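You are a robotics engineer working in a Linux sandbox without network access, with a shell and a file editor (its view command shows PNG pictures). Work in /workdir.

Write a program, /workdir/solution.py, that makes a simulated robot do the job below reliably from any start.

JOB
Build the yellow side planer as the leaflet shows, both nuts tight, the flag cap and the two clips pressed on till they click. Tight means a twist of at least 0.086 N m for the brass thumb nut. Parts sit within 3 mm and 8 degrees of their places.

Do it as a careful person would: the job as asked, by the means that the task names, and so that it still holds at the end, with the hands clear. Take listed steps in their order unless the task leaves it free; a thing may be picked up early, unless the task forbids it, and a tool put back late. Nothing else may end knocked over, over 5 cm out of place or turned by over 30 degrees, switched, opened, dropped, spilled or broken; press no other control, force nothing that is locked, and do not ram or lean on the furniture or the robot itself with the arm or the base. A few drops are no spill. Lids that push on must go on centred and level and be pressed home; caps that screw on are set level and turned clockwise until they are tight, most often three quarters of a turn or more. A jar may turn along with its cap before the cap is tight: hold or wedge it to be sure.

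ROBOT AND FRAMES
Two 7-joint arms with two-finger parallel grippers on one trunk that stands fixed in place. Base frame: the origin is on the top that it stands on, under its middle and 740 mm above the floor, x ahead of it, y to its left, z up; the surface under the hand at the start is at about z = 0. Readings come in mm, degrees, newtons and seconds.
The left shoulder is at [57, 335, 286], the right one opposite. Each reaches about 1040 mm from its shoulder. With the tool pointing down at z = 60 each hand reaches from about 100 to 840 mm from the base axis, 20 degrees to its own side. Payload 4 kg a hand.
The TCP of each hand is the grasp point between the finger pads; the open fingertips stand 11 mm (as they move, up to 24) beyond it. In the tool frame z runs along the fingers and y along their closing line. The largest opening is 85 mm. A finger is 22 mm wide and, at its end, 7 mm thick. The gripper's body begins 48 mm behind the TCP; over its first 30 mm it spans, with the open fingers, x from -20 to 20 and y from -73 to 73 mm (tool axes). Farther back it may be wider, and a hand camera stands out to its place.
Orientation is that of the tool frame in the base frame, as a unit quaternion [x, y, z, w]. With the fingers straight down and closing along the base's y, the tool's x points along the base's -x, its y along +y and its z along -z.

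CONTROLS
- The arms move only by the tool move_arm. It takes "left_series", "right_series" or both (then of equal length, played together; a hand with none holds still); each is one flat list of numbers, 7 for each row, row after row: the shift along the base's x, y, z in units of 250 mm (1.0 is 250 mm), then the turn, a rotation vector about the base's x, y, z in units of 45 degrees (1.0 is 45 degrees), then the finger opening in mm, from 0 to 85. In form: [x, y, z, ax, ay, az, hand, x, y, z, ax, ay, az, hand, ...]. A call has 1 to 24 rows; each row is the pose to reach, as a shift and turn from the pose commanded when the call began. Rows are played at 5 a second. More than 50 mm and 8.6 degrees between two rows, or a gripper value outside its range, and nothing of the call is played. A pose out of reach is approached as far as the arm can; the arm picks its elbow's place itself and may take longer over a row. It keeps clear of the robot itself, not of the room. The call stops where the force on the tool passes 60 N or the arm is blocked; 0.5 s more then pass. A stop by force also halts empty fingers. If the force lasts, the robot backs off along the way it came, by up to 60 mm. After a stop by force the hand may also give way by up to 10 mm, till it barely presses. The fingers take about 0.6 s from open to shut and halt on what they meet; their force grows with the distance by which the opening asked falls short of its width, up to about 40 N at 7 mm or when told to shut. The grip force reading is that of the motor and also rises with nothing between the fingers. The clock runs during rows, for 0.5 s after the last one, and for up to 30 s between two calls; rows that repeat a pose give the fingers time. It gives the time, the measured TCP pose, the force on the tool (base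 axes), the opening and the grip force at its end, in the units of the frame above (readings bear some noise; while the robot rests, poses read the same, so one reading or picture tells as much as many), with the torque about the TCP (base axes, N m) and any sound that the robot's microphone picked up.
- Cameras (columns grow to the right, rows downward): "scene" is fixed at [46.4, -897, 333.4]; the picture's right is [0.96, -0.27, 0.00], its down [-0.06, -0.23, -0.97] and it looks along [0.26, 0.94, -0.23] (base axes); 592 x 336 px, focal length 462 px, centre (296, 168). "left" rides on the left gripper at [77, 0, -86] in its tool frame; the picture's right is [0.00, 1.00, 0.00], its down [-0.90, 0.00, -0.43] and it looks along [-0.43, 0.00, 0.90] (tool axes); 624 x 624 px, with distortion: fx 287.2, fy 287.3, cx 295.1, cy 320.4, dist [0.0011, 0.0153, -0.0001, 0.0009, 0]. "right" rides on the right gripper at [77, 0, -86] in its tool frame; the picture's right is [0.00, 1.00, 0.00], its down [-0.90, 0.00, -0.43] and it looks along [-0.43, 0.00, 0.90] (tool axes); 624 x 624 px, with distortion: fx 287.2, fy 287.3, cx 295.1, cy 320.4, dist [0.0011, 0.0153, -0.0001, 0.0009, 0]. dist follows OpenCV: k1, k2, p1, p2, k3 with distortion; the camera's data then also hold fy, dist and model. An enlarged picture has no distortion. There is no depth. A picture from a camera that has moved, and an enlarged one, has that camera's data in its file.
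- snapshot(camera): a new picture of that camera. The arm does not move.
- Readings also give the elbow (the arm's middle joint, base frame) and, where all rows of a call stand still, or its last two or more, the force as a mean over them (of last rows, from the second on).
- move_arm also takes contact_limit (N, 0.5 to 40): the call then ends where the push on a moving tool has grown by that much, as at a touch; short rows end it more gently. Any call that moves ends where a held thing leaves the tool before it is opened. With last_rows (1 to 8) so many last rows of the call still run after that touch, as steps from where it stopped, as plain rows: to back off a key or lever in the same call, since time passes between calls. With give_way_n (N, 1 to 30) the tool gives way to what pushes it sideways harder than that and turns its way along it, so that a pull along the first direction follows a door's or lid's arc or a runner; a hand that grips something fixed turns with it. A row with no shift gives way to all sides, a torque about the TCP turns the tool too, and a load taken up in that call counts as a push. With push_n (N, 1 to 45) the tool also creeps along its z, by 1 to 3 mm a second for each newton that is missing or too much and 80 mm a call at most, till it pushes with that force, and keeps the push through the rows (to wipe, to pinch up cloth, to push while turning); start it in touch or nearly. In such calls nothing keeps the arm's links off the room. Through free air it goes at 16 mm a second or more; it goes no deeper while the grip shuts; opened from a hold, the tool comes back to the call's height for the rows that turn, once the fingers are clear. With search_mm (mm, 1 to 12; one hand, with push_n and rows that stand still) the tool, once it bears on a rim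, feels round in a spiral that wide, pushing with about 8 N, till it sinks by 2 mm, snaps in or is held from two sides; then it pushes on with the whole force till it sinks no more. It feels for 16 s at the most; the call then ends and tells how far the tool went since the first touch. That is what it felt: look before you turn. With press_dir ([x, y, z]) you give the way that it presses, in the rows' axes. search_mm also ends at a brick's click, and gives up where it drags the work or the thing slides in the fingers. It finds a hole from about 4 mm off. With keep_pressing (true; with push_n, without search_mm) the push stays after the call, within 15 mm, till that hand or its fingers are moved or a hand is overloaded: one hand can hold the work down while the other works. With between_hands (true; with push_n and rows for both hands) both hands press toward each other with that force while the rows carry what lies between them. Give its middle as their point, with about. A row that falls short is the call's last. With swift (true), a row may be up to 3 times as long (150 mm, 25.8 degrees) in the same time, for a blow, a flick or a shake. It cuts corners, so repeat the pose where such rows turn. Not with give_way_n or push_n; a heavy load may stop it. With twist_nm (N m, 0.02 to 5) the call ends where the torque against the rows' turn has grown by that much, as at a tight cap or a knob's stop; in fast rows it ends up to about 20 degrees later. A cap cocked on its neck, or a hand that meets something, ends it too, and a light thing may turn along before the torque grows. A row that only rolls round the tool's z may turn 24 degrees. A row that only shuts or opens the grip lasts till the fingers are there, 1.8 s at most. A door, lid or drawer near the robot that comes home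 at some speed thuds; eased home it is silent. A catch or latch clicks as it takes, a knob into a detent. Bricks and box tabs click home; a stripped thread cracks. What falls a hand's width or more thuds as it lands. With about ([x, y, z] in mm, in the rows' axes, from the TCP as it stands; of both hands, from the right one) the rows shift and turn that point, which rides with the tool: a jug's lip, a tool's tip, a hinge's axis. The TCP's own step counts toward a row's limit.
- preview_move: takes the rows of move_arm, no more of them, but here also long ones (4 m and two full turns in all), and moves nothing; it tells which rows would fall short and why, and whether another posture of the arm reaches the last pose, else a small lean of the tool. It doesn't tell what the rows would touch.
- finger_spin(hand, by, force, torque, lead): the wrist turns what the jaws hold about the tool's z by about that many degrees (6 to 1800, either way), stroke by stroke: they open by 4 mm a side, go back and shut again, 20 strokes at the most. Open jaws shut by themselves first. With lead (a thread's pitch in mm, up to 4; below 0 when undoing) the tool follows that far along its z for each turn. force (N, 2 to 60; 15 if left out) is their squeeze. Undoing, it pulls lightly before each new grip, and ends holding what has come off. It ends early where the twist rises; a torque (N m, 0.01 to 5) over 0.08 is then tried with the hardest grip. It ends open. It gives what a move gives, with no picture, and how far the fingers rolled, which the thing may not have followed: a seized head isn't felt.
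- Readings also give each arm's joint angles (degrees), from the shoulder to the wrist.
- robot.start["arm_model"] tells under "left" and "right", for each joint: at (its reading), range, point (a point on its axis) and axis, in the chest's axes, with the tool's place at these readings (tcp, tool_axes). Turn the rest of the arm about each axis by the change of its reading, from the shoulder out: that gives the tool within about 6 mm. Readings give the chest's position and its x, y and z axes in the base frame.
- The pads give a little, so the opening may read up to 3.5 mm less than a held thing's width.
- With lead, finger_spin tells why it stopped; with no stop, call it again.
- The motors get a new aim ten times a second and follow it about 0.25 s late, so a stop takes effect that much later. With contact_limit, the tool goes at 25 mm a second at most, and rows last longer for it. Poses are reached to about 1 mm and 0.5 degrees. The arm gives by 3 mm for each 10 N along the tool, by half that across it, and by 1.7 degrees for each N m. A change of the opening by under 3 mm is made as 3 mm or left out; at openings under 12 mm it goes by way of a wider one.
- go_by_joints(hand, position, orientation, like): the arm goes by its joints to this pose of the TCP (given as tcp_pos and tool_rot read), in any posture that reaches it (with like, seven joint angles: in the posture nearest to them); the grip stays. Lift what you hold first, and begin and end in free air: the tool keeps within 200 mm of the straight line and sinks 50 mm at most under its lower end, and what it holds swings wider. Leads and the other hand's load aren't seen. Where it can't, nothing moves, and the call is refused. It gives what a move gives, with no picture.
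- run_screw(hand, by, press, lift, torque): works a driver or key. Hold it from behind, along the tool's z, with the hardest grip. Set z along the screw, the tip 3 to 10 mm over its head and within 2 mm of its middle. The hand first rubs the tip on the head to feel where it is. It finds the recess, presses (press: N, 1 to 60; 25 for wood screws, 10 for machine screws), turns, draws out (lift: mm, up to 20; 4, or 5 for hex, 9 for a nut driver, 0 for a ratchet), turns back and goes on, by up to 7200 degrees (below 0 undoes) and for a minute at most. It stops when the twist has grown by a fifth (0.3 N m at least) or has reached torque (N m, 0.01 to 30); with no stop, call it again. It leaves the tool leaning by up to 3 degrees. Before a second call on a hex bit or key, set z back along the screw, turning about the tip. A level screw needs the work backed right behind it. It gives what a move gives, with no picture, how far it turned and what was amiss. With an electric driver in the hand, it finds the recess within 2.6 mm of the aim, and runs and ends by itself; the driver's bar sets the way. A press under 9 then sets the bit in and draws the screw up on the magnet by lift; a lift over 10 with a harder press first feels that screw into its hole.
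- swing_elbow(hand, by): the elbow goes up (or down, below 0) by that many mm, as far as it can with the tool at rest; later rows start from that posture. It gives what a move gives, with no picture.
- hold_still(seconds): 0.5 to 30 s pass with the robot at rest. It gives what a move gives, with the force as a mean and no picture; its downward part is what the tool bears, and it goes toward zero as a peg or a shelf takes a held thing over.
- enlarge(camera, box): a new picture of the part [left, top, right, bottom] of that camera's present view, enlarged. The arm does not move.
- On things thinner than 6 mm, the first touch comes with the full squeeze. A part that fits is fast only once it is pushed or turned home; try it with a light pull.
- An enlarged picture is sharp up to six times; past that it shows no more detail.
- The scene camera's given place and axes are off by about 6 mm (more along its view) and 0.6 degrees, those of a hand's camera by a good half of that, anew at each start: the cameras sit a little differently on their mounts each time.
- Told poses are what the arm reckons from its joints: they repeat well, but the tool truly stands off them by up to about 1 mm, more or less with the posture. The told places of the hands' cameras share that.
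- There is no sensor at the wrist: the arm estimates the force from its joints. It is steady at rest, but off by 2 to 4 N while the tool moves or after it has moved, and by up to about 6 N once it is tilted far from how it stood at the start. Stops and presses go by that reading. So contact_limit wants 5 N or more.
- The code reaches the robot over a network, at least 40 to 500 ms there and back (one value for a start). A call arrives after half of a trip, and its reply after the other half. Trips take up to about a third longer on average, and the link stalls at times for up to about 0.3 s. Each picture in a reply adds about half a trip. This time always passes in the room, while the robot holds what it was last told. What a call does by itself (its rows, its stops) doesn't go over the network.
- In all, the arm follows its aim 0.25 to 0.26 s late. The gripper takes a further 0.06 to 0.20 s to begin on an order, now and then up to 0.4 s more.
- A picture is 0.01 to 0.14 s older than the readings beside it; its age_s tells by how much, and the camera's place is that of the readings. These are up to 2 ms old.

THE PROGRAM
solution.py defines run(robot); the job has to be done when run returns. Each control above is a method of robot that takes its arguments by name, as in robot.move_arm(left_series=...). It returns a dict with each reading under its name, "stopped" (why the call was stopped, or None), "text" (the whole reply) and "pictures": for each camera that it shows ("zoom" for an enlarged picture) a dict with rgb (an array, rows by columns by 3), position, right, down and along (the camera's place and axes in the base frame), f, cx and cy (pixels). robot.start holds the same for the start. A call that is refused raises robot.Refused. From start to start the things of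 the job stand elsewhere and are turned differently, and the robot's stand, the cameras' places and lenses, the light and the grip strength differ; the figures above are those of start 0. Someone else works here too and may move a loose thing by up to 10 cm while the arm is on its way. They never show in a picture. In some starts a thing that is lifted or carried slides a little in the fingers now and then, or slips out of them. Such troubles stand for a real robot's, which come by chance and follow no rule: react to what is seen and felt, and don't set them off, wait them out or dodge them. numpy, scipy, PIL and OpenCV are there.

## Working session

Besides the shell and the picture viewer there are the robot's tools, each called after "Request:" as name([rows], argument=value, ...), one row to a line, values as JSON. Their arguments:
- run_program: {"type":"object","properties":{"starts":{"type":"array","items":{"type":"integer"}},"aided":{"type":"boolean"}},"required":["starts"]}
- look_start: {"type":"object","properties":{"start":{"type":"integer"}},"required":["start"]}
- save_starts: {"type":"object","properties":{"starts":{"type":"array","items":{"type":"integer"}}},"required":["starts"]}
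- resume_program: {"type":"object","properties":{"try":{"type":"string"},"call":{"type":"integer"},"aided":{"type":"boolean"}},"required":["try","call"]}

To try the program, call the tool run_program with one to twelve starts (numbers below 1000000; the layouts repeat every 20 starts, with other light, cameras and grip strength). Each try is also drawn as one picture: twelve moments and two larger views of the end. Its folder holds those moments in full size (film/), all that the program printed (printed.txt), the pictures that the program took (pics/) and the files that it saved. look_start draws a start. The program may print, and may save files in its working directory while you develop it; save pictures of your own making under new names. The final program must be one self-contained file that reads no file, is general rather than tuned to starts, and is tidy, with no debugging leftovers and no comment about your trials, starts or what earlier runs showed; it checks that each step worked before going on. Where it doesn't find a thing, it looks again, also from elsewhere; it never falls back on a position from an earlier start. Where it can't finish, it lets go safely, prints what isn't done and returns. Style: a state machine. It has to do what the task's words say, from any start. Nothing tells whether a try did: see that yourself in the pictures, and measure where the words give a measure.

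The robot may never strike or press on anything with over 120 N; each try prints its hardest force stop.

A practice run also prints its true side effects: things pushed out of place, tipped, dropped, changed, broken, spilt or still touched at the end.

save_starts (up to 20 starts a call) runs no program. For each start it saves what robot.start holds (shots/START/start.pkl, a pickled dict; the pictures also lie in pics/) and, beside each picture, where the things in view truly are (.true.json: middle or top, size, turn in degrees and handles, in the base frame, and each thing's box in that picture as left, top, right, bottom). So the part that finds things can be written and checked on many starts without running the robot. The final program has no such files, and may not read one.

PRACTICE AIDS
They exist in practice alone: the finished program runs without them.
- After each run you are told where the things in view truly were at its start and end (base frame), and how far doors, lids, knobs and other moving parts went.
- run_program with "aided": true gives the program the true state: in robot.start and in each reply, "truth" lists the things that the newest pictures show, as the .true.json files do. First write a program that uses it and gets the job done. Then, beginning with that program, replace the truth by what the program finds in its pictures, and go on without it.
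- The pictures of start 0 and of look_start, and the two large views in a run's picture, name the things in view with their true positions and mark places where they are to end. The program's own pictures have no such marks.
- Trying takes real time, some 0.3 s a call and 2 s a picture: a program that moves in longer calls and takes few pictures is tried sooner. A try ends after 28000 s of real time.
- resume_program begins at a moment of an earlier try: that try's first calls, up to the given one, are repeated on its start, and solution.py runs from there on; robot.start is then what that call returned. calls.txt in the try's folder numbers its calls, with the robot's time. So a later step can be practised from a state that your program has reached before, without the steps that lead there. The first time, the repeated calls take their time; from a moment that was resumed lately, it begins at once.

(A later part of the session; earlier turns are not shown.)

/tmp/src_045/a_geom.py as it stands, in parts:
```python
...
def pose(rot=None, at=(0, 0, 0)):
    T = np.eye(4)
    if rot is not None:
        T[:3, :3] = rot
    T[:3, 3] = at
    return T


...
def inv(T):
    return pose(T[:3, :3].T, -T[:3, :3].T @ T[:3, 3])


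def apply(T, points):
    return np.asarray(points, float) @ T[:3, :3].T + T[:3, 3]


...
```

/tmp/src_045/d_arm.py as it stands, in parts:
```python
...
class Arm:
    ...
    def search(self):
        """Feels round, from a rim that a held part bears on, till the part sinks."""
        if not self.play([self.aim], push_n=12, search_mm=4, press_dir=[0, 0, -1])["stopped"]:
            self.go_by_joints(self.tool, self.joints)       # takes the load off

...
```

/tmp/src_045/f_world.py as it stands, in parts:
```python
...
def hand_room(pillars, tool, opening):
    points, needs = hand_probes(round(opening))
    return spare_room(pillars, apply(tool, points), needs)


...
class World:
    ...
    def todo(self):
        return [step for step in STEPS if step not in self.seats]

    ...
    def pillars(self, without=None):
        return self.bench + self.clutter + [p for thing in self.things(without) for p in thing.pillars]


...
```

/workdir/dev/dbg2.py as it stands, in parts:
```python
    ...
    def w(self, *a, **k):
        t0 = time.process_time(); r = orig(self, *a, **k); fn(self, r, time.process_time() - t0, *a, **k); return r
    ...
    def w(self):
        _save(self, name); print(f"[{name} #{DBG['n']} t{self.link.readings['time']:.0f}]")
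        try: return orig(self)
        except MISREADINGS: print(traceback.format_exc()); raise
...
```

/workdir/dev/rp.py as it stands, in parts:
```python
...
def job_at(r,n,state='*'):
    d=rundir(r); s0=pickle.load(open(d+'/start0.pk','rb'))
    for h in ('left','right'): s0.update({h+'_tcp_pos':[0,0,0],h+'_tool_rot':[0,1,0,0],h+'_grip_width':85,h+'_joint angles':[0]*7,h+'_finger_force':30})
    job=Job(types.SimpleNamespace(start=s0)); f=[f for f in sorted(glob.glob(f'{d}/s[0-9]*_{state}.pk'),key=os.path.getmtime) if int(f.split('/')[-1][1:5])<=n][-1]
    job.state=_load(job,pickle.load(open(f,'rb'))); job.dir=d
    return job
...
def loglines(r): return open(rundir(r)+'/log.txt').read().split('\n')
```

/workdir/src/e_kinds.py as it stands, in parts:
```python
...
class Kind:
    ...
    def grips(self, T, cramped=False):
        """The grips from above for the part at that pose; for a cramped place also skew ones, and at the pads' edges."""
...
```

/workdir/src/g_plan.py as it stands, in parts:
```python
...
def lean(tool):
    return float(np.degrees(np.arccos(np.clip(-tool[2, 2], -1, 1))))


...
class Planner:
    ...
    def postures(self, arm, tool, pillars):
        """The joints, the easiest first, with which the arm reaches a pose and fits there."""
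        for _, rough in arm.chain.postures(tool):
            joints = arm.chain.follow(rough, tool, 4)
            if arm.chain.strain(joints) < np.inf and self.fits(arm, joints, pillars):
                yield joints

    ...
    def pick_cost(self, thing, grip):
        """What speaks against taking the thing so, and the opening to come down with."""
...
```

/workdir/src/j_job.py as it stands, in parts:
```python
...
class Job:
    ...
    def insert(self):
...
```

```bash
cd /workdir; for s in 224 235; do echo "--- $s"; grep "TEST\|^== \|^GRASP" runs/048_start$s/log.txt | grep -B2 "^GRASP: the left" | cut -c1-125 | head -16; done; grep -h "TEST" runs/048*/log.txt | wc -l
```

```text
--- 224
GRASP: the fingers did not shut on the slug
== slug[260.8 317.8  27. ] up[-0. -0.  1.] l c0.7 lean 10/10 w15/27 g0.0   5s
GRASP: the left arm was stopped: stopped in row 4 (left hand): the held thing left the tool; the commanded pose is now the me
--
== slug[248.7 428.5   9. ] up[0. 0. 1.] l c0.6 lean 10/10 w15/27 g0.0   1s
== long foam [335.1 179.9  27.1] up[ 0. -0.  1.] l c1.0 lean 1/0 w49/61 g0.0   1s
GRASP: the left arm was stopped: stopped in row 4 (left hand): the held thing left the tool; the commanded pose is now the me
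--
TEST: let go of the long foam float after 4 rows at [361.  99.  95.]
== long foam [352.6 128.5  35. ] up[-0.1  0.1  1. ] l c1.2 lean 8/0 w49/61 g0.0   1s
GRASP: the left arm was stopped: stopped in row 4 (left hand): the held thing left the tool; the commanded pose is now the me
== long foam [353.8 128.4  35.1] up[-0.1  0.1  1. ] l c1.2 lean 8/0 w49/61 g0.0   1s
GRASP: the left arm was stopped: stopped in row 4 (left hand): the held thing left the tool; the commanded pose is now the me
== long foam [354.2 128.5  35. ] up[ 0.1 -0.1  1. ] r c1.6 lean 8/0 w49/61 g0.0   1s
== short foam[334.9 299.5  27.1] up[0. 0. 1.] l c0.7 lean 0/0 w49/61 g0.4   1s
GRASP: the left arm was stopped: stopped in row 4 (left hand): the held thing left the tool; the commanded pose is now the me
--- 235
== long foam [164.8 200.4  18.9] up[-0.  -0.2  1. ] r c1.8 lean 10/20 w49/61 g0.0   1s
== short foam[268.9 339.2  27. ] up[0. 0. 1.] l c1.3 lean 10/10 w49/61 g0.4   2s
GRASP: the left arm was stopped: stopped in row 4 (left hand): the held thing left the tool; the commanded pose is now the me
== short foam[269.8 338.4  27. ] up[-0.  0.  1.] l c1.4 lean 10/10 w49/61 g0.4   2s
GRASP: the left arm was stopped: stopped in row 4 (left hand): the held thing left the tool; the commanded pose is now the me
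== short foam[271.4 337.6  27.1] up[0. 0. 1.] l c1.6 lean 10/10 w49/61 g0.4   2s
GRASP: the left arm was stopped: stopped in row 4 (left hand): the held thing left the tool; the commanded pose is now the me
== short foam[272.  336.8  27.1] up[0. 0. 1.] l c2.0 lean 10/10 w49/61 g0.4   3s
GRASP: the left arm was stopped: stopped in row 4 (left hand): the held thing left the tool; the commanded pose is now the me
== short foam[272.8 338.1  27.1] up[-0.  0.  1.] l c1.8 lean 20/20 w49/61 g0.4   2s
GRASP: the left arm was stopped: stopped in row 4 (left hand): the held thing left the tool; the commanded pose is now the me
== short foam[275.2 337.7  27.1] up[0. 0. 1.] l c1.8 lean 20/20 w49/61 g0.4   2s
GRASP: the left arm was stopped: stopped in row 4 (left hand): the held thing left the tool; the commanded pose is now the me
104
```

```bash
cd /workdir; grep -B3 "^GRASP: the left" runs/048_start235/log.txt | grep "move_a1\|move_a4" | cut -c1-120 | head -14; grep -n "== short foam" -A16 runs/048_start235/log.txt | tail -17 | cut -c1-130; cat > /tmp/t3.py <<'EOF'
import glob,re
rows=[]
for f in sorted(glob.glob('/workdir/runs/03[89]*/log.txt')+glob.glob('/workdir/runs/04[058]*/log.txt')):
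    L=open(f).read().split('\n'); kind=None
    for i,l in enumerate(L):
        m=re.match(r'== ([a-z ]+)\[.* lean (\d+)',l)
        if m: kind=m[1].strip(); ln=m[2]
        if l.startswith('[GRASP') and 'foam' in kind:
            blk=L[i+1:i+9]; j=[k for k,x in enumerate(blk) if 'feel#' in x]
            if not j: continue
            m=re.search(r' ([lr])  p.* w(\S+) g(\S+)',blk[j[0]+1])
            if not m: continue
            rest=[]
            for x in L[i+1:]:
                if x.startswith('[INSERT') or x.startswith('[RECOVER') or x.startswith('[SET_A'): break
                rest.append(x)
            out='SLIP' if any('left the tool' in x or 'slipped' in x for x in rest) else 'noshut' if any('did not shut' in x for x in rest) else 'ok'
            rows.append((float(m[3]),float(m[2]),out,kind[:5],m[1],ln,f.split('/')[-2][4:]))
import numpy as np
for lo,hi in ((0,1.5),(1.5,2),(2,2.5),(2.5,3),(3,4),(4,6),(6,50)):
    r=[x for x in rows if lo<=x[0]<hi]; print(lo,hi,len(r),sum(x[2]=='SLIP' for x in r), 'w',np.round(np.median([x[1] for x in r]),1) if r else '')
print([x for x in rows if x[2]!='ok'])
EOF
python3 /tmp/t3.py
```

```text
  #450 t1208 move_a1 l  p[281.  339.7  51.4] F[-2.8  0.2  4. ] M[-0.2, -0.49, 0.32] w41.6 g3.7  
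  #451 t1209 move_a4 l  p[280.6 339.8  75.7] F[-1.6  0.5  0.9] M[-0.21, -0.24, 0.07] w39.5 g0.0  stopped in row 4 (left 
  #475 t1275 move_a1 l  p[283.1 338.7  51.8] F[-0.8  0.3  3.5] M[-0.2, -0.29, 0.22] w41.6 g3.6  
  #476 t1276 move_a4 l  p[283.5 338.7  75.6] F[-2.5  0.1 -0.5] M[-0.19, -0.28, -0.09] w40.5 g0.1  stopped in row 4 (left
  #500 t1351 move_a1 l  p[264.3 338.4  51.6] F[-1.2  1.8  3.5] M[-0.39, -0.16, 0.14] w41.6 g3.6  
  #501 t1353 move_a4 l  p[264.7 338.   75.9] F[-1.8  1.6  1.4] M[-0.46, -0.32, 0.09] w40.5 g0.0  stopped in row 4 (left 
  #524 t1421 move_a1 l  p[264.2 338.3  51.8] F[-2.   0.6  3.5] M[-0.22, -0.31, 0.18] w41.6 g3.9  
  #525 t1423 move_a4 l  p[264.6 337.8  76.2] F[-1.1  0.5  0.5] M[-0.3, -0.21, 0.09] w40.5 g0.0  stopped in row 4 (left h
  #547 t1478 move_a1 l  p[288.6 337.9  50.7] F[-1.5  0.6  2.6] M[-0.33, -0.23, 0.36] w41.6 g3.8  
  #548 t1480 move_a4 l  p[288.  337.9  74.8] F[-1.6  1.4  0.3] M[-0.25, -0.25, 0.17] w40.5 g0.0  stopped in row 4 (left 
  #571 t1543 move_a1 l  p[271.4 338.   50.9] F[-1.   0.5  3.9] M[-0.26, -0.39, 0.17] w41.6 g3.5  
  #572 t1545 move_a4 l  p[271.  338.1  75.4] F[-1.8 -0.3  0.4] M[0.02, -0.24, 0.03] w40.1 g0.0  stopped in row 4 (left h
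759:== short foam[274.2 337.2  27.1] up[-0.  0.  1.] l c1.9 lean 20/20 w49/61 g0.4   3s
760-[APPROACH #588 t1589]
761-  #589 t1596 move_a1 l  p[341.8 431.5 525.1] F[-2.  -0.4 -0.4] M[-0.02, -0.29, -0.07] w60.8 g0.1  
762-  #590 t1604 go_by_ r  p[ 254.  -559.1  525.4] F[-2.3  1.  -1.2] M[-0.08, -0.53, 0.16] w84.7 g0.0 dq[ 3.8  0.2  3.  -0.6  0.5 
763-  #591 t1613 go_by_ l  p[289.9 336.7 215.9] F[-1.5  0.2  1.8] M[-0.13, -0.52, 0.15] w60.8 g0.1 dq[-0.7 -0.3 -1.  -0.   0.4  0.
764-  #592 t1615 move_a5 l  p[289.4 336.4 105.3] F[-0.8  0.2  0.9] M[-0.05, -0.24, 0.15] w60.8 g0.1  
765-   confirm#593 short foam[275.5 337.1  27.1] up[0. 0. 1.] s0.92 f0.98 v1.00 w2.33 d[ 1.3 -0.1  0.  -0.1 -0.2  0.2]
766-[GRASP #593 t1615]
767-  #594 t1616 move_a1 l  p[290.9 337.   94.9] F[-0.4 -1.6  3.2] M[-0.03, -0.28, 0.04] w60.8 g0.1  
768-  #595 t1619 move_a9 l {'contact_limit': 10.0} p[290.9 336.8  50.2] F[-2.  -1.7  1.8] M[0.19, -0.35, 0.19] w60.8 g0.1  
769-   feel#595 free d[-0.  -0.1  0.1 -0.   0.2  0. ] F[-2.  -1.7  1.8]
770-  #596 t1620 move_a1 l  p[291.1 336.7  50.7] F[-1.  -1.2  3.9] M[0.1, -0.24, 0.17] w41.2 g4.3  
771-  #597 t1621 move_a4 l  p[291.5 336.5  75.4] F[-1.2 -1.3  0.2] M[0.0, -0.29, -0.27] w41.2 g3.6  
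772-   inhand#598 d[-0.4 -0.1  2.3  0.3 -3.6 -0.1] s0.97 n234 w41.2 0.9s
773-[CARRY #598 t1621]
774-  #599 t1628 move_a24 l  p[313.3 288.5 219.1] F[-2.9  1.3  1.1] M[-0.25, -0.61, 0.38] w41.2 g3.4  
775-  #600 t1633 move_a24 l  p[333.1 218.6 218.8] F[-0.8  0.6  1.8] M[-0.01, -0.02, -0.01] w41.2 g3.2  
0 1.5 2 0 w 43.0
1.5 2 1 1 w 47.6
2 2.5 2 0 w 41.2
2.5 3 12 0 w 41.1
3 4 77 15 w 41.2
4 6 46 6 w 40.4
6 50 16 13 w 40.8
[(9.0, 42.6, 'SLIP', 'long ', 'l', '37', 'start141'), (3.7, 39.9, 'SLIP', 'short', 'l', '0', 'start141'), (6.9, 41.6, 'SLIP', 'long ', 'l', '1', 'start144'), (7.3, 40.9, 'SLIP', 'long ', 'l', '0', 'start172'), (5.0, 42.5, 'SLIP', 'long ', 'l', '0', 'start172'), (7.1, 40.8, 'SLIP', 'long ', 'l', '10', 'start145'), (18.0, 35.4, 'SLIP', 'long ', 'l', '10', 'start145'), (3.5, 41.1, 'SLIP', 'long ', 'l', '0', 'start153'), (0.1, 40.3, 'noshut', 'long ', 'l', '1', 'start200'), (1.5, 47.6, 'SLIP', 'long ', 'l', '10', 'start203'), (5.1, 40.5, 'SLIP', 'short', 'l', '10', 'start203'), (4.5, 41.2, 'SLIP', 'long ', 'l', '10', 'start205'), (6.6, 40.0, 'SLIP', 'short', 'r', '0', 'start205'), (11.4, 42.2, 'SLIP', 'short', 'r', '0', 'start206'), (3.3, 41.7, 'SLIP', 'long ', 'l', '0', 'start207'), (27.0, 36.8, 'SLIP', 'long ', 'l', '0', 'start210'), (5.7, 39.7, 'SLIP', 'short', 'l', '10', 'start210'), (5.4, 42.0, 'SLIP', 'long ', 'l', '0', 'start212'), (13.4, 33.6, 'noshut', 'short', 'r', '10', 'start212'), (0.0, 45.6, 'noshut', 'long ', 'l', '0', 'start213'), (3.3, 41.2, 'SLIP', 'long ', 'l', '0', 'start214'), (3.2, 41.4, 'SLIP', 'short', 'r', '0', 'start217'), (10.7, 40.8, 'SLIP', 'short', 'r', '0', 'start222'), (17.7, 35.8, 'SLIP', 'long ', 'l', '1', 'start224'), (3.4, 41.6, 'SLIP', 'long ', 'l', '8', 'start224'), (10.6, 41.6, 'SLIP', 'long ', 'l', '8', 'start224'), (8.5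, 41.3, 'SLIP', 'short', 'l', '0', 'start224'), (5.4, 40.0, 'SLIP', 'short', 'l', '0', 'start224'), (3.7, 41.6, 'SLIP', 'short', 'l', '1', 'start224'), (12.3, 44.5, 'SLIP', 'long ', 'l', '0', 'start229'), (3.5, 42.2, 'SLIP', 'short', 'l', '0', 'start229'), (13.0, 33.6, 'noshut', 'long ', 'l', '1', 'start231'), (3.4, 41.3, 'SLIP', 'short', 'r', '0', 'start234'), (3.7, 41.6, 'SLIP', 'short', 'l', '10', 'start235'), (3.6, 41.6, 'SLIP', 'short', 'l', '10', 'start235'), (3.6, 41.6, 'SLIP', 'short', 'l', '10', 'start235'), (3.9, 41.6, 'SLIP', 'short', 'l', '10', 'start235'), (3.8, 41.6, 'SLIP', 'short', 'l', '20', 'start235'), (3.5, 41.6, 'SLIP', 'short', 'l', '20', 'start235')]
```

```bash
cd /workdir; cat > /tmp/t3.py <<'EOF'
import glob,re,collections,numpy as np
C=collections.defaultdict(lambda:[0,0]); D=collections.defaultdict(list)
for f in sorted(glob.glob('/workdir/runs/03[5-9]*/log.txt')+glob.glob('/workdir/runs/04[058]*/log.txt')):
    L=open(f).read().split('\n'); kind=None
    for i,l in enumerate(L):
        m=re.match(r'== ([a-z ]+)\[([^\]]*)\].* lean (\d+).* g(\S+)',l)
        if m: kind=m[1].strip(); ln=int(m[3]); z=float(m[2].split()[2]); g=m[4]
        if l.startswith('[GRASP') and 'foam' in kind:
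            blk=L[i+1:i+9]; j=[k for k,x in enumerate(blk) if 'feel#' in x]
            if not j: continue
            m=re.search(r' ([lr])  p\[([^\]]*)\].* w(\S+) g(\S+)',blk[j[0]+1]); m0=re.search(r' p\[([^\]]*)\]',blk[j[0]-1])
            if not m or not m0: continue
            rest=[]
            for x in L[i+1:]:
                if x.startswith('[INSERT') or x.startswith('[RECOVER') or x.startswith('[SET_A'): break
                rest.append(x)
            slip=any('left the tool' in x or 'slipped' in x or 'did not shut' in x for x in rest)
            depth=z+9-(float(m0[1].split()[2])-21*np.cos(np.radians(ln)))
            key=(kind[:5],int(round(depth/3)*3)); C[key][0]+=1; C[key][1]+=slip
            if slip: D[f.split('/')[-2]].append((kind[:1],round(depth),float(m[3]),float(m[4]),'lift' if any(x.startswith('GRASP') for x in rest) else 'carry'))
for k in sorted(C): print(k,C[k])
for k in D: print(k,D[k])
EOF
python3 /tmp/t3.py; grep -n "POCKET_DEPTH\b.*=\|HALF_THICKNESS.*=\|^POCKETS\|^SLUG_HOLES\|^STUDS" src/b_parts.py; grep -n "def pad" -A10 src/b_parts.py
```

```text
('long ', 6) [71, 19]
('long ', 9) [2, 1]
('short', 3) [2, 0]
('short', 6) [81, 19]
038_start141 [('l', 8, 42.6, 9.0, 'carry'), ('s', 6, 39.9, 3.7, 'carry')]
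038_start144 [('l', 6, 41.6, 6.9, 'carry')]
038_start172 [('l', 6, 40.9, 7.3, 'lift'), ('l', 6, 42.5, 5.0, 'lift')]
039_start145 [('l', 5, 40.8, 7.1, 'lift'), ('l', 5, 35.4, 18.0, 'lift')]
039_start153 [('l', 6, 41.1, 3.5, 'carry')]
040_start200 [('l', 6, 40.3, 0.1, 'lift')]
040_start203 [('l', 5, 47.6, 1.5, 'carry'), ('s', 5, 40.5, 5.1, 'lift')]
040_start205 [('l', 6, 41.2, 4.5, 'carry'), ('s', 6, 40.0, 6.6, 'lift')]
040_start206 [('s', 5, 42.2, 11.4, 'lift')]
040_start207 [('l', 5, 41.7, 3.3, 'carry')]
040_start210 [('l', 6, 36.8, 27.0, 'lift'), ('s', 5, 39.7, 5.7, 'lift')]
045_start212 [('l', 6, 42.0, 5.4, 'carry'), ('s', 6, 33.6, 13.4, 'lift')]
045_start213 [('l', 5, 45.6, 0.0, 'lift')]
045_start214 [('l', 5, 41.2, 3.3, 'lift')]
045_start217 [('s', 6, 41.4, 3.2, 'lift')]
045_start222 [('s', 6, 40.8, 10.7, 'lift')]
048_start224 [('l', 6, 35.8, 17.7, 'lift'), ('l', 6, 41.6, 3.4, 'lift'), ('l', 6, 41.6, 10.6, 'lift'), ('s', 5, 41.3, 8.5, 'lift'), ('s', 5, 40.0, 5.4, 'lift'), ('s', 6, 41.6, 3.7, 'carry')]
048_start229 [('l', 6, 44.5, 12.3, 'carry'), ('s', 6, 42.2, 3.5, 'carry')]
048_start231 [('l', 6, 33.6, 13.0, 'lift')]
048_start234 [('s', 5, 41.3, 3.4, 'lift')]
048_start235 [('s', 6, 41.6, 3.7, 'lift'), ('s', 6, 41.6, 3.6, 'lift'), ('s', 6, 41.6, 3.6, 'lift'), ('s', 6, 41.6, 3.9, 'lift'), ('s', 6, 41.6, 3.8, 'lift'), ('s', 6, 41.6, 3.5, 'lift')]
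6:HALF_THICKNESS = 13.0                       # of the hull and of the cover
7:STUDS = [(13, 30), (13, -108)]              # bow, stern
8:SLUG_HOLES = [(-31, y) for y in (-90, -40, 10, 60)]
9:POCKETS = [(-95, 20), (40, 90)]             # their ends along y; both span x from -12 to 38
10:POCKET_DEPTH = 10.0
25:    return Solid(flat(OUTLINE, 0) + flat(OUTLINE, HALF_THICKNESS), outlined=False)
100:def pad(opening, side):
101-    tip, a = fingertip(opening), np.radians(np.linspace(0, 90, 7))
102-    profile = [(s * (5.9 + 5.1 * np.cos(t)), tip - 5.1 + 5.1 * np.sin(t)) for s in (-1, 1) for t in a]
103-    profile += [(-11, tip - 37.5), (11, tip - 37.5)]
104-    return Solid([(x, side * (opening / 2 + y), z) for x, z in profile for y in (0, 6.5)])
105-
106-
107-@functools.lru_cache(None)
108-def hand_shape(opening):
109-    """The pads first, then the fingers' backs, their links and the gripper's body."""
110-    tip, half = fingertip(opening), opening / 2
```

```bash
cd /workdir; sed -n 1,50p src/b_parts.py; for s in 230 232 235; do echo "--- $s"; n=$(grep -n "TEST" runs/048_start$s/log.txt | tail -1 | cut -d: -f1); tail -n +$n runs/048_start$s/log.txt | grep "id#.*\(nut\|slug\|tail\)\|confirm" | grep -v UNSURE | cut -c1-110 | head -7; done; grep "^== \|TEST\|^[A-Z]*: " runs/048_start232/log.txt | cut -c1-120 | uniq | head -24
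```

```text
# ---------------------------------------------------------------- the parts (each with z = 0 at its underside)

OUTLINE = [(-45, -125), (-45, 95), (45, 125), (45, -125)]
HALF_THICKNESS = 13.0                       # of the hull and of the cover
STUDS = [(13, 30), (13, -108)]              # bow, stern
SLUG_HOLES = [(-31, y) for y in (-90, -40, 10, 60)]
POCKETS = [(-95, 20), (40, 90)]             # their ends along y; both span x from -12 to 38
POCKET_DEPTH = 10.0
PIVOT = (8, -20)
PLATE_THICKNESS = 4.7
BOARD_TOP = 18.0


def flat(points, z):
    return [(x, y, z) for x, y in points]


def rectangle(xs, ys):
    return [(xs[0], ys[0]), (xs[1], ys[0]), (xs[1], ys[1]), (xs[0], ys[1])]


def slab():
    return Solid(flat(OUTLINE, 0) + flat(OUTLINE, HALF_THICKNESS), outlined=False)


def hull_shape():
    top = HALF_THICKNESS
    studs = [lathe([(2.5, top), (2.5, top + 27.8), (1.45, top + 28.8)], x, y, 12, False) for x, y in STUDS]
    pockets = [mark(flat(rectangle((-12, 38), ends), top), trim=1.5) for ends in POCKETS]
    return Shape([slab()] + studs, [mark(flat(OUTLINE, top), trim=6)] + pockets)


def cover_shape():
    top = HALF_THICKNESS
    solids = [slab(), box((-35, -25), (-55, 35), (top - 3, top + 14), 1.5, False),
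              lathe([(3, top), (3, top + 17.2), (2.2, top + 18)], *PIVOT, 16, False)]
    solids += [lathe([(2, top), (2, top + 4.5)], 13, y, 12, False) for y in (50, -90)]
    solids += [box((35, 43), (PIVOT[1] + 2.5 * s, PIVOT[1] + 5.5 * s), (top - 1, top + 8), 0, False) for s in (-1, 1)]
    arrow = mark(flat([(-35.4, 79.9), (-24.8, 79.9), (-30.1, 90.9)], top), spacing=1.2, trim=0.6)
    return Shape(solids, [mark(flat(OUTLINE, top), trim=6), arrow] + [round_mark(x, y, top, 2.9) for x, y in STUDS])


def footed(shape, z):
    """The hull's or the cover's shape with the hull's lower edges, which show wherever a side does."""
    corners = np.array(flat(OUTLINE, z), float)
    feet = [mark([a, b], unit(np.cross(EZ, unit(b - a)) + 0.2 * EZ), 3.0, False, 6) for a, b in zip(corners, np.roll(corners, -1, axis=0))]
    return Shape(shape.solids, [shape.marks] + feet)

--- 230
   id#606 thumb nut[274.5 -87.9  24.3] up[0. 0. 1.] s0.85 f0.78 v0.95 w1.95 0.7s
   id#614 thumb nut[ 391.8 -187.5   32.3] up[ 0.  0. -1.] s0.50 f0.81 v1.00 w1.63 0.7s
   id#615 thumb nut[274.3 -88.5  24.3] up[0. 0. 1.] s0.84 f0.79 v0.93 w1.95 0.7s
   id#619 thumb nut[274.3 -87.3  24.3] up[ 0. -0.  1.] s0.79 f0.78 v0.96 w1.89 0.7s
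   id#624 thumb nut[276.1 -10.1  35.6] up[-1.  -0.  -0.1] s0.66 f0.45 v1.00 w1.29 0.8s
   id#635 thumb nut[ 392.  -175.    32.8] up[-0.9 -0.   0.5] s0.58 f0.63 v0.99 w1.27 0.8s
   id#669 thumb nut[ 391.3 -184.8   34.9] up[-1. -0. -0.] s0.53 f0.83 v1.00 w1.63 0.7s
--- 232
   id#770 thumb nut[ 105.6 -171.1    6.3] up[-0. -0.  1.] s0.66 f0.71 v1.00 w1.68 0.5s
   id#809 thumb nut[351.3  50.9  24.3] up[-0.  0.  1.] s0.92 f0.87 v1.00 w2.14 0.5s
   id#821 thumb nut[ 105.7 -171.4    6.3] up[ 0. -0.  1.] s0.69 f0.70 v1.00 w1.69 0.5s
   id#822 tail brack[ 487.3 -407.2   23.8] up[0.  0.4 0.9] s0.82 f0.92 v1.00 w2.07 2.6s
   id#862 thumb nut[351.5  50.8  24.3] up[-0.  0.  1.] s0.92 f0.88 v1.00 w2.15 0.5s
   id#874 thumb nut[ 105.6 -171.     6.3] up[ 0. -0.  1.] s0.69 f0.71 v1.00 w1.69 0.5s
   id#875 tail brack[ 487.1 -406.9   23.7] up[-0.   0.4  0.9] s0.82 f0.92 v1.00 w2.09 2.6s
--- 235
   id#809 thumb nut[491.3 -88.2  24.3] up[0. 0. 1.] s0.77 f0.90 v1.00 w2.02 0.8s
   id#847 tail brack[ 500.2 -405.8    9.1] up[ 1. -0.  0.] s0.54 f0.80 v1.00 w1.58 2.5s
   confirm#857 tail brack[ 499.4 -405.3   14.3] up[ 0.9 -0.   0.4] s0.71 f0.84 v1.00 w1.86 d[ -0.5  -0.5   0.3
   confirm#862 tail brack[ 499.4 -405.1   15.1] up[ 0.9 -0.1  0.4] s0.70 f0.86 v1.00 w1.87 d[ 0.1  0.2  1.  -0
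   confirm#868 tail brack[ 499.6 -405.1   14.5] up[ 0.9 -0.   0.4] s0.73 f0.84 v1.00 w1.94 d[ 0.1  0.1 -0.7  1
   confirm#874 tail brack[ 499.4 -405.2   15.3] up[ 0.9 -0.1  0.4] s0.68 f0.85 v1.00 w1.86 d[-0.  -0.2  1.2 -1
   id#886 thumb nut[491.1 -88.   24.3] up[0. 0. 1.] s0.75 f0.90 v1.00 w2.01 0.8s
== slug[331.3 290.1  27. ] up[-0. -0.  1.] l c0.2 lean 0/0 w15/27 g0.0   11s
TEST: let go of the slug after 0 rows at [340. 276.  76.]
== slug[165.7 184.4  27. ] up[0. 0. 1.] r c0.4 lean 0/0 w15/27 g0.0   9s
TEST: let go of the slug after 0 rows at [180. 168.  56.]
== slug[164.9 183.1  27. ] up[ 0. -0.  1.] r c0.4 lean 0/0 w15/27 g0.0   10s
== slug[166.8 219.4  27. ] up[0. 0. 1.] r c0.7 lean 10/10 w15/27 g0.0   9s
TEST: let go of the slug after 1 rows at [192. 188.  56.]
== slug[166.6 229.9  25.4] up[-1. -0. -0.] l c5.6 lean 53/37 w15/27 g0.6   9s
== slug[144.7 290.4   9. ] up[0. 0. 1.] l c5.2 lean 45/45 w15/23 g1.0 VIA [400.5 -84.8  18. ] up[0. 0. 1.]  49s
== RAKE left c9.6 lean 40 by [ -0. -90.] 3s
== slug[129.3 217.5   9. ] up[ 0. -0.  1.] r c2.8 lean 20/20 w15/27 g0.6   4s
TEST: let go of the slug after 2 rows at [167. 223.  77.]
== slug[320.3 273.8  25.4] up[-1. -0. -0.] l c6.7 lean 41/37 w15/23 g2.0 VIA [399.3 -82.7  19.8] up[-0.3  0.   1. ] skew
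== RAKE left c1.0 lean 10 by [-25.   43.3] 4s
== slug[298.1 308.6  25.4] up[-1. -0. -0.] l c0.4 lean 10/10 w15/27 g0.0 VIA [405.1 -92.5  25.4] up[-1.  0.  0.]  27s
== slug[400.6 -84.8  25.5] up[-1.  0.  0.] r c5.5 lean 53/37 w15/27 g0.6   24s
RELEASE: the slug is caught above its seat; it is taken anew
== slug[255.4 -29.1  32.5] up[ 0.1 -0.   1. ] l c0.4 lean 5/0 w15/27 g0.0   1s
== NO PLAN slug 263s
== RAKE None 37s
== NO PLAN slug 284s
CHOOSE: the slug lies where no hand can take it
== NO PLAN slug 253s
== RAKE None 39s
```

```bash
cd /workdir; cat > /tmp/t4.py <<'EOF'
import sys; sys.path.insert(0,'/workdir/dev')
from rp import *
np.set_printoptions(precision=1,suppress=True)
def first_noplan(r,k=0):
    L=loglines(r); i=[i for i,l in enumerate(L) if l.startswith('== NO PLAN')][k]
    return int(re.match(r'\[CHOOSE #(\d+)',next(l for l in L[i::-1] if l.startswith('[CHOOSE')))[1])
if __name__=='__main__':
  for r in sys.argv[1:]:
    r,_,k=r.partition(':'); n=first_noplan(r,int(k or 0)); job=job_at(r,n,'CHOOSE'); w=job.world; step=w.todo[0]
    for t in [t for t in w.loose if t.kind is step.kind]:
        print(r,n,t.kind.name,t.middle,'rel',apply(inv(w.board),t.middle),'up',t.pose[2,:3],'axis',t.pose[:3,2])
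        for P in job.planners[:2]:
          for cr in (False,True):
            G=list(t.kind.grips(t.pose,cr)); ok=[g for g in G if P.pick_cost(t,g)[0]<np.inf]
            st=[g for g in ok[:60] if any(next(P.postures(a,t.pose@g.taking,w.pillars(without=t)),None) is not None for a in job.arms)]
            print('  slack',P.slack,'cramped',cr,len(G),'clear',len(ok),'reach',len(st),'leans',sorted({round(lean(t.pose@g.taking)) for g in st}), 'max room',max([hand_room(w.pillars(without=t),t.pose@g.taking,g.width+5) for g in G],default=None))
EOF
python3 /tmp/t4.py 048_start230 048_start234 048_start235 048_start232:0 048_start227 048_start233; sed -n 107,126p src/b_parts.py
```

```text
048_start230 609 thumb nut [274.5 -87.9  24.3] rel [-55.4 -96.9   6.3] up [0. 0. 1.] axis [-0. -0.  1.]
  slack 0 cramped False 1296 clear 0 reach 0 leans [] max room -0.14296484356764694
  slack 0 cramped True 6480 clear 0 reach 0 leans [] max room -0.14296484356764694
  slack 1 cramped False 1296 clear 0 reach 0 leans [] max room -0.14296484356764694
  slack 1 cramped True 6480 clear 0 reach 0 leans [] max room -0.14296484356764694
048_start234 828 thumb nut [385.6 -71.8  24.2] rel [ 55.2 -31.7   6.2] up [0. 0. 1.] axis [-0. -0.  1.]
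  slack 0 cramped False 1296 clear 0 reach 0 leans [] max room -2.4802195423030637
  slack 0 cramped True 6480 clear 0 reach 0 leans [] max room -0.6409282432294277
  slack 1 cramped False 1296 clear 0 reach 0 leans [] max room -2.4802195423030637
  slack 1 cramped True 6480 clear 0 reach 0 leans [] max room -0.6409282432294277
048_start235 850 tail bracket [ 500.2 -405.8    9.1] rel [ 170.  -415.8   -8.9] up [ 1. -0.  0.] axis [ 0.2 -1.   0. ]
  slack 0 cramped False 72 clear 0 reach 0 leans [] max room -11.780215005404301
  slack 0 cramped True 1760 clear 0 reach 0 leans [] max room -1.9059831333931812
  slack 1 cramped False 72 clear 0 reach 0 leans [] max room -11.780215005404301
  slack 1 cramped True 1760 clear 0 reach 0 leans [] max room -1.9059831333931812
048_start232 367 slug [ 42.9 266.4   9. ] rel [-238.2  305.6   -9. ] up [ 0. -0.  1.] axis [-0.  0.  1.]
  slack 0 cramped False 1728 clear 1581 reach 0 leans [] max room 4.0
  slack 0 cramped True 12960 clear 6769 reach 0 leans [] max room 4.0
  slack 1 cramped False 1728 clear 1584 reach 0 leans [] max room 4.0
  slack 1 cramped True 12960 clear 8136 reach 0 leans [] max room 4.0
048_start232 367 slug [248.9 -30.   28.6] rel [-31.8   9.5  10.6] up [ 0. -0.  1.] axis [ 0. -0.  1.]
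  slack 0 cramped False 1728 clear 0 reach 0 leans [] max room -1.0387828872835236
  slack 0 cramped True 12500 clear 0 reach 0 leans [] max room -0.12246308640443648
  slack 1 cramped False 1728 clear 0 reach 0 leans [] max room -1.0387828872835236
  slack 1 cramped True 12500 clear 0 reach 0 leans [] max room -0.12246308640443648
048_start227 222 slug [329.2  68.1  28.4] rel [-1.  58.3 10.4] up [-1.  0.  0.] axis [1.  0.1 0. ]
  slack 0 cramped False 468 clear 0 reach 0 leans [] max room -5.1757541829844085
  slack 0 cramped True 6860 clear 0 reach 0 leans [] max room -4.186956684925597
  slack 1 cramped False 468 clear 0 reach 0 leans [] max room -5.1757541829844085
  slack 1 cramped True 6860 clear 0 reach 0 leans [] max room -4.186956684925597
048_start233 315 slug [ 349.6 -125.8   30.3] rel [ 19.7 -85.9  12.3] up [-0.9  0.  -0.3] axis [-0.9  0.2 -0.3]
  slack 0 cramped False 464 clear 0 reach 0 leans [] max room -4.400328775895669
  slack 0 cramped True 7400 clear 0 reach 0 leans [] max room -3.3106901857392215
  slack 1 cramped False 464 clear 0 reach 0 leans [] max room -4.400328775895669
  slack 1 cramped True 7400 clear 0 reach 0 leans [] max room -3.3106901857392215
@functools.lru_cache(None)
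def hand_shape(opening):
    """The pads first, then the fingers' backs, their links and the gripper's body."""
    tip, half = fingertip(opening), opening / 2
    solids = [pad(opening, s) for s in (-1, 1)]
    solids += [box((-7.5, 7.5), (s * (half + 6), s * (half + 14)), (tip - 40, tip - 5.5), 0, False) for s in (-1, 1)]
    for s in (-1, 1):
        knuckle = [(half + 1, tip - 37), (half + 17, tip - 36), (half + 33, tip - 45), (half + 33, tip - 54), (half + 1, tip - 50)]
        outer = [(half + 22, tip - 50), (half + 33, tip - 46), (70, -68), (70, -92), (30, -96)]
        inner = [(half + 2, tip - 42), (half + 14, tip - 42), (20, -80), (6, -80)]
        for outline, depth in ((knuckle, 14), (outer, 14), (inner, 19.5)):
            solids.append(Solid([(x, s * y, z) for x in (-depth, depth) for y, z in outline], outlined=False))
    solids += [box((-20, 20), (-22, 22), (-100, -50), 0, False), lathe([(30, -72), (39, -95), (45, -170)], count=12, outlined=False),
               box((-55, -29), (-18, 18), (-122, -80), 0, False)]
    return Shape(solids)


CAMERA_HOUSINGS = [box((40, 102), (-17, 17), (-118, -80)), box((35, 77), (-47, 47), (-167, -138))]
```

```bash
cd /workdir; ls; wc src/*; ls runs | tail -30
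```

```text
dev
pics
runs
shots
solution.py
src
start0
v
   217    968   7694 src/a_geom.py
   140   1007   6698 src/b_parts.py
   257   1547  13112 src/c_fit.py
   240   1308  11493 src/d_arm.py
   194   1502  11054 src/e_kinds.py
   177   1011   8205 src/f_world.py
   420   2811  22754 src/g_plan.py
   191   1346  10696 src/h_see.py
   329   2140  18383 src/i_eyes.py
   456   2190  20694 src/j_job.py
  2621  15830 130783 total
041_start202
042_start202
043_start202
044_start201
045_start212
045_start213
045_start214
045_start215
045_start216
045_start217
045_start218
045_start219
045_start220
045_start221
045_start222
045_start223
046_start205
047_start205
048_start224
048_start225
048_start226
048_start227
048_start228
048_start229
048_start230
048_start231
048_start232
048_start233
048_start234
048_start235
```

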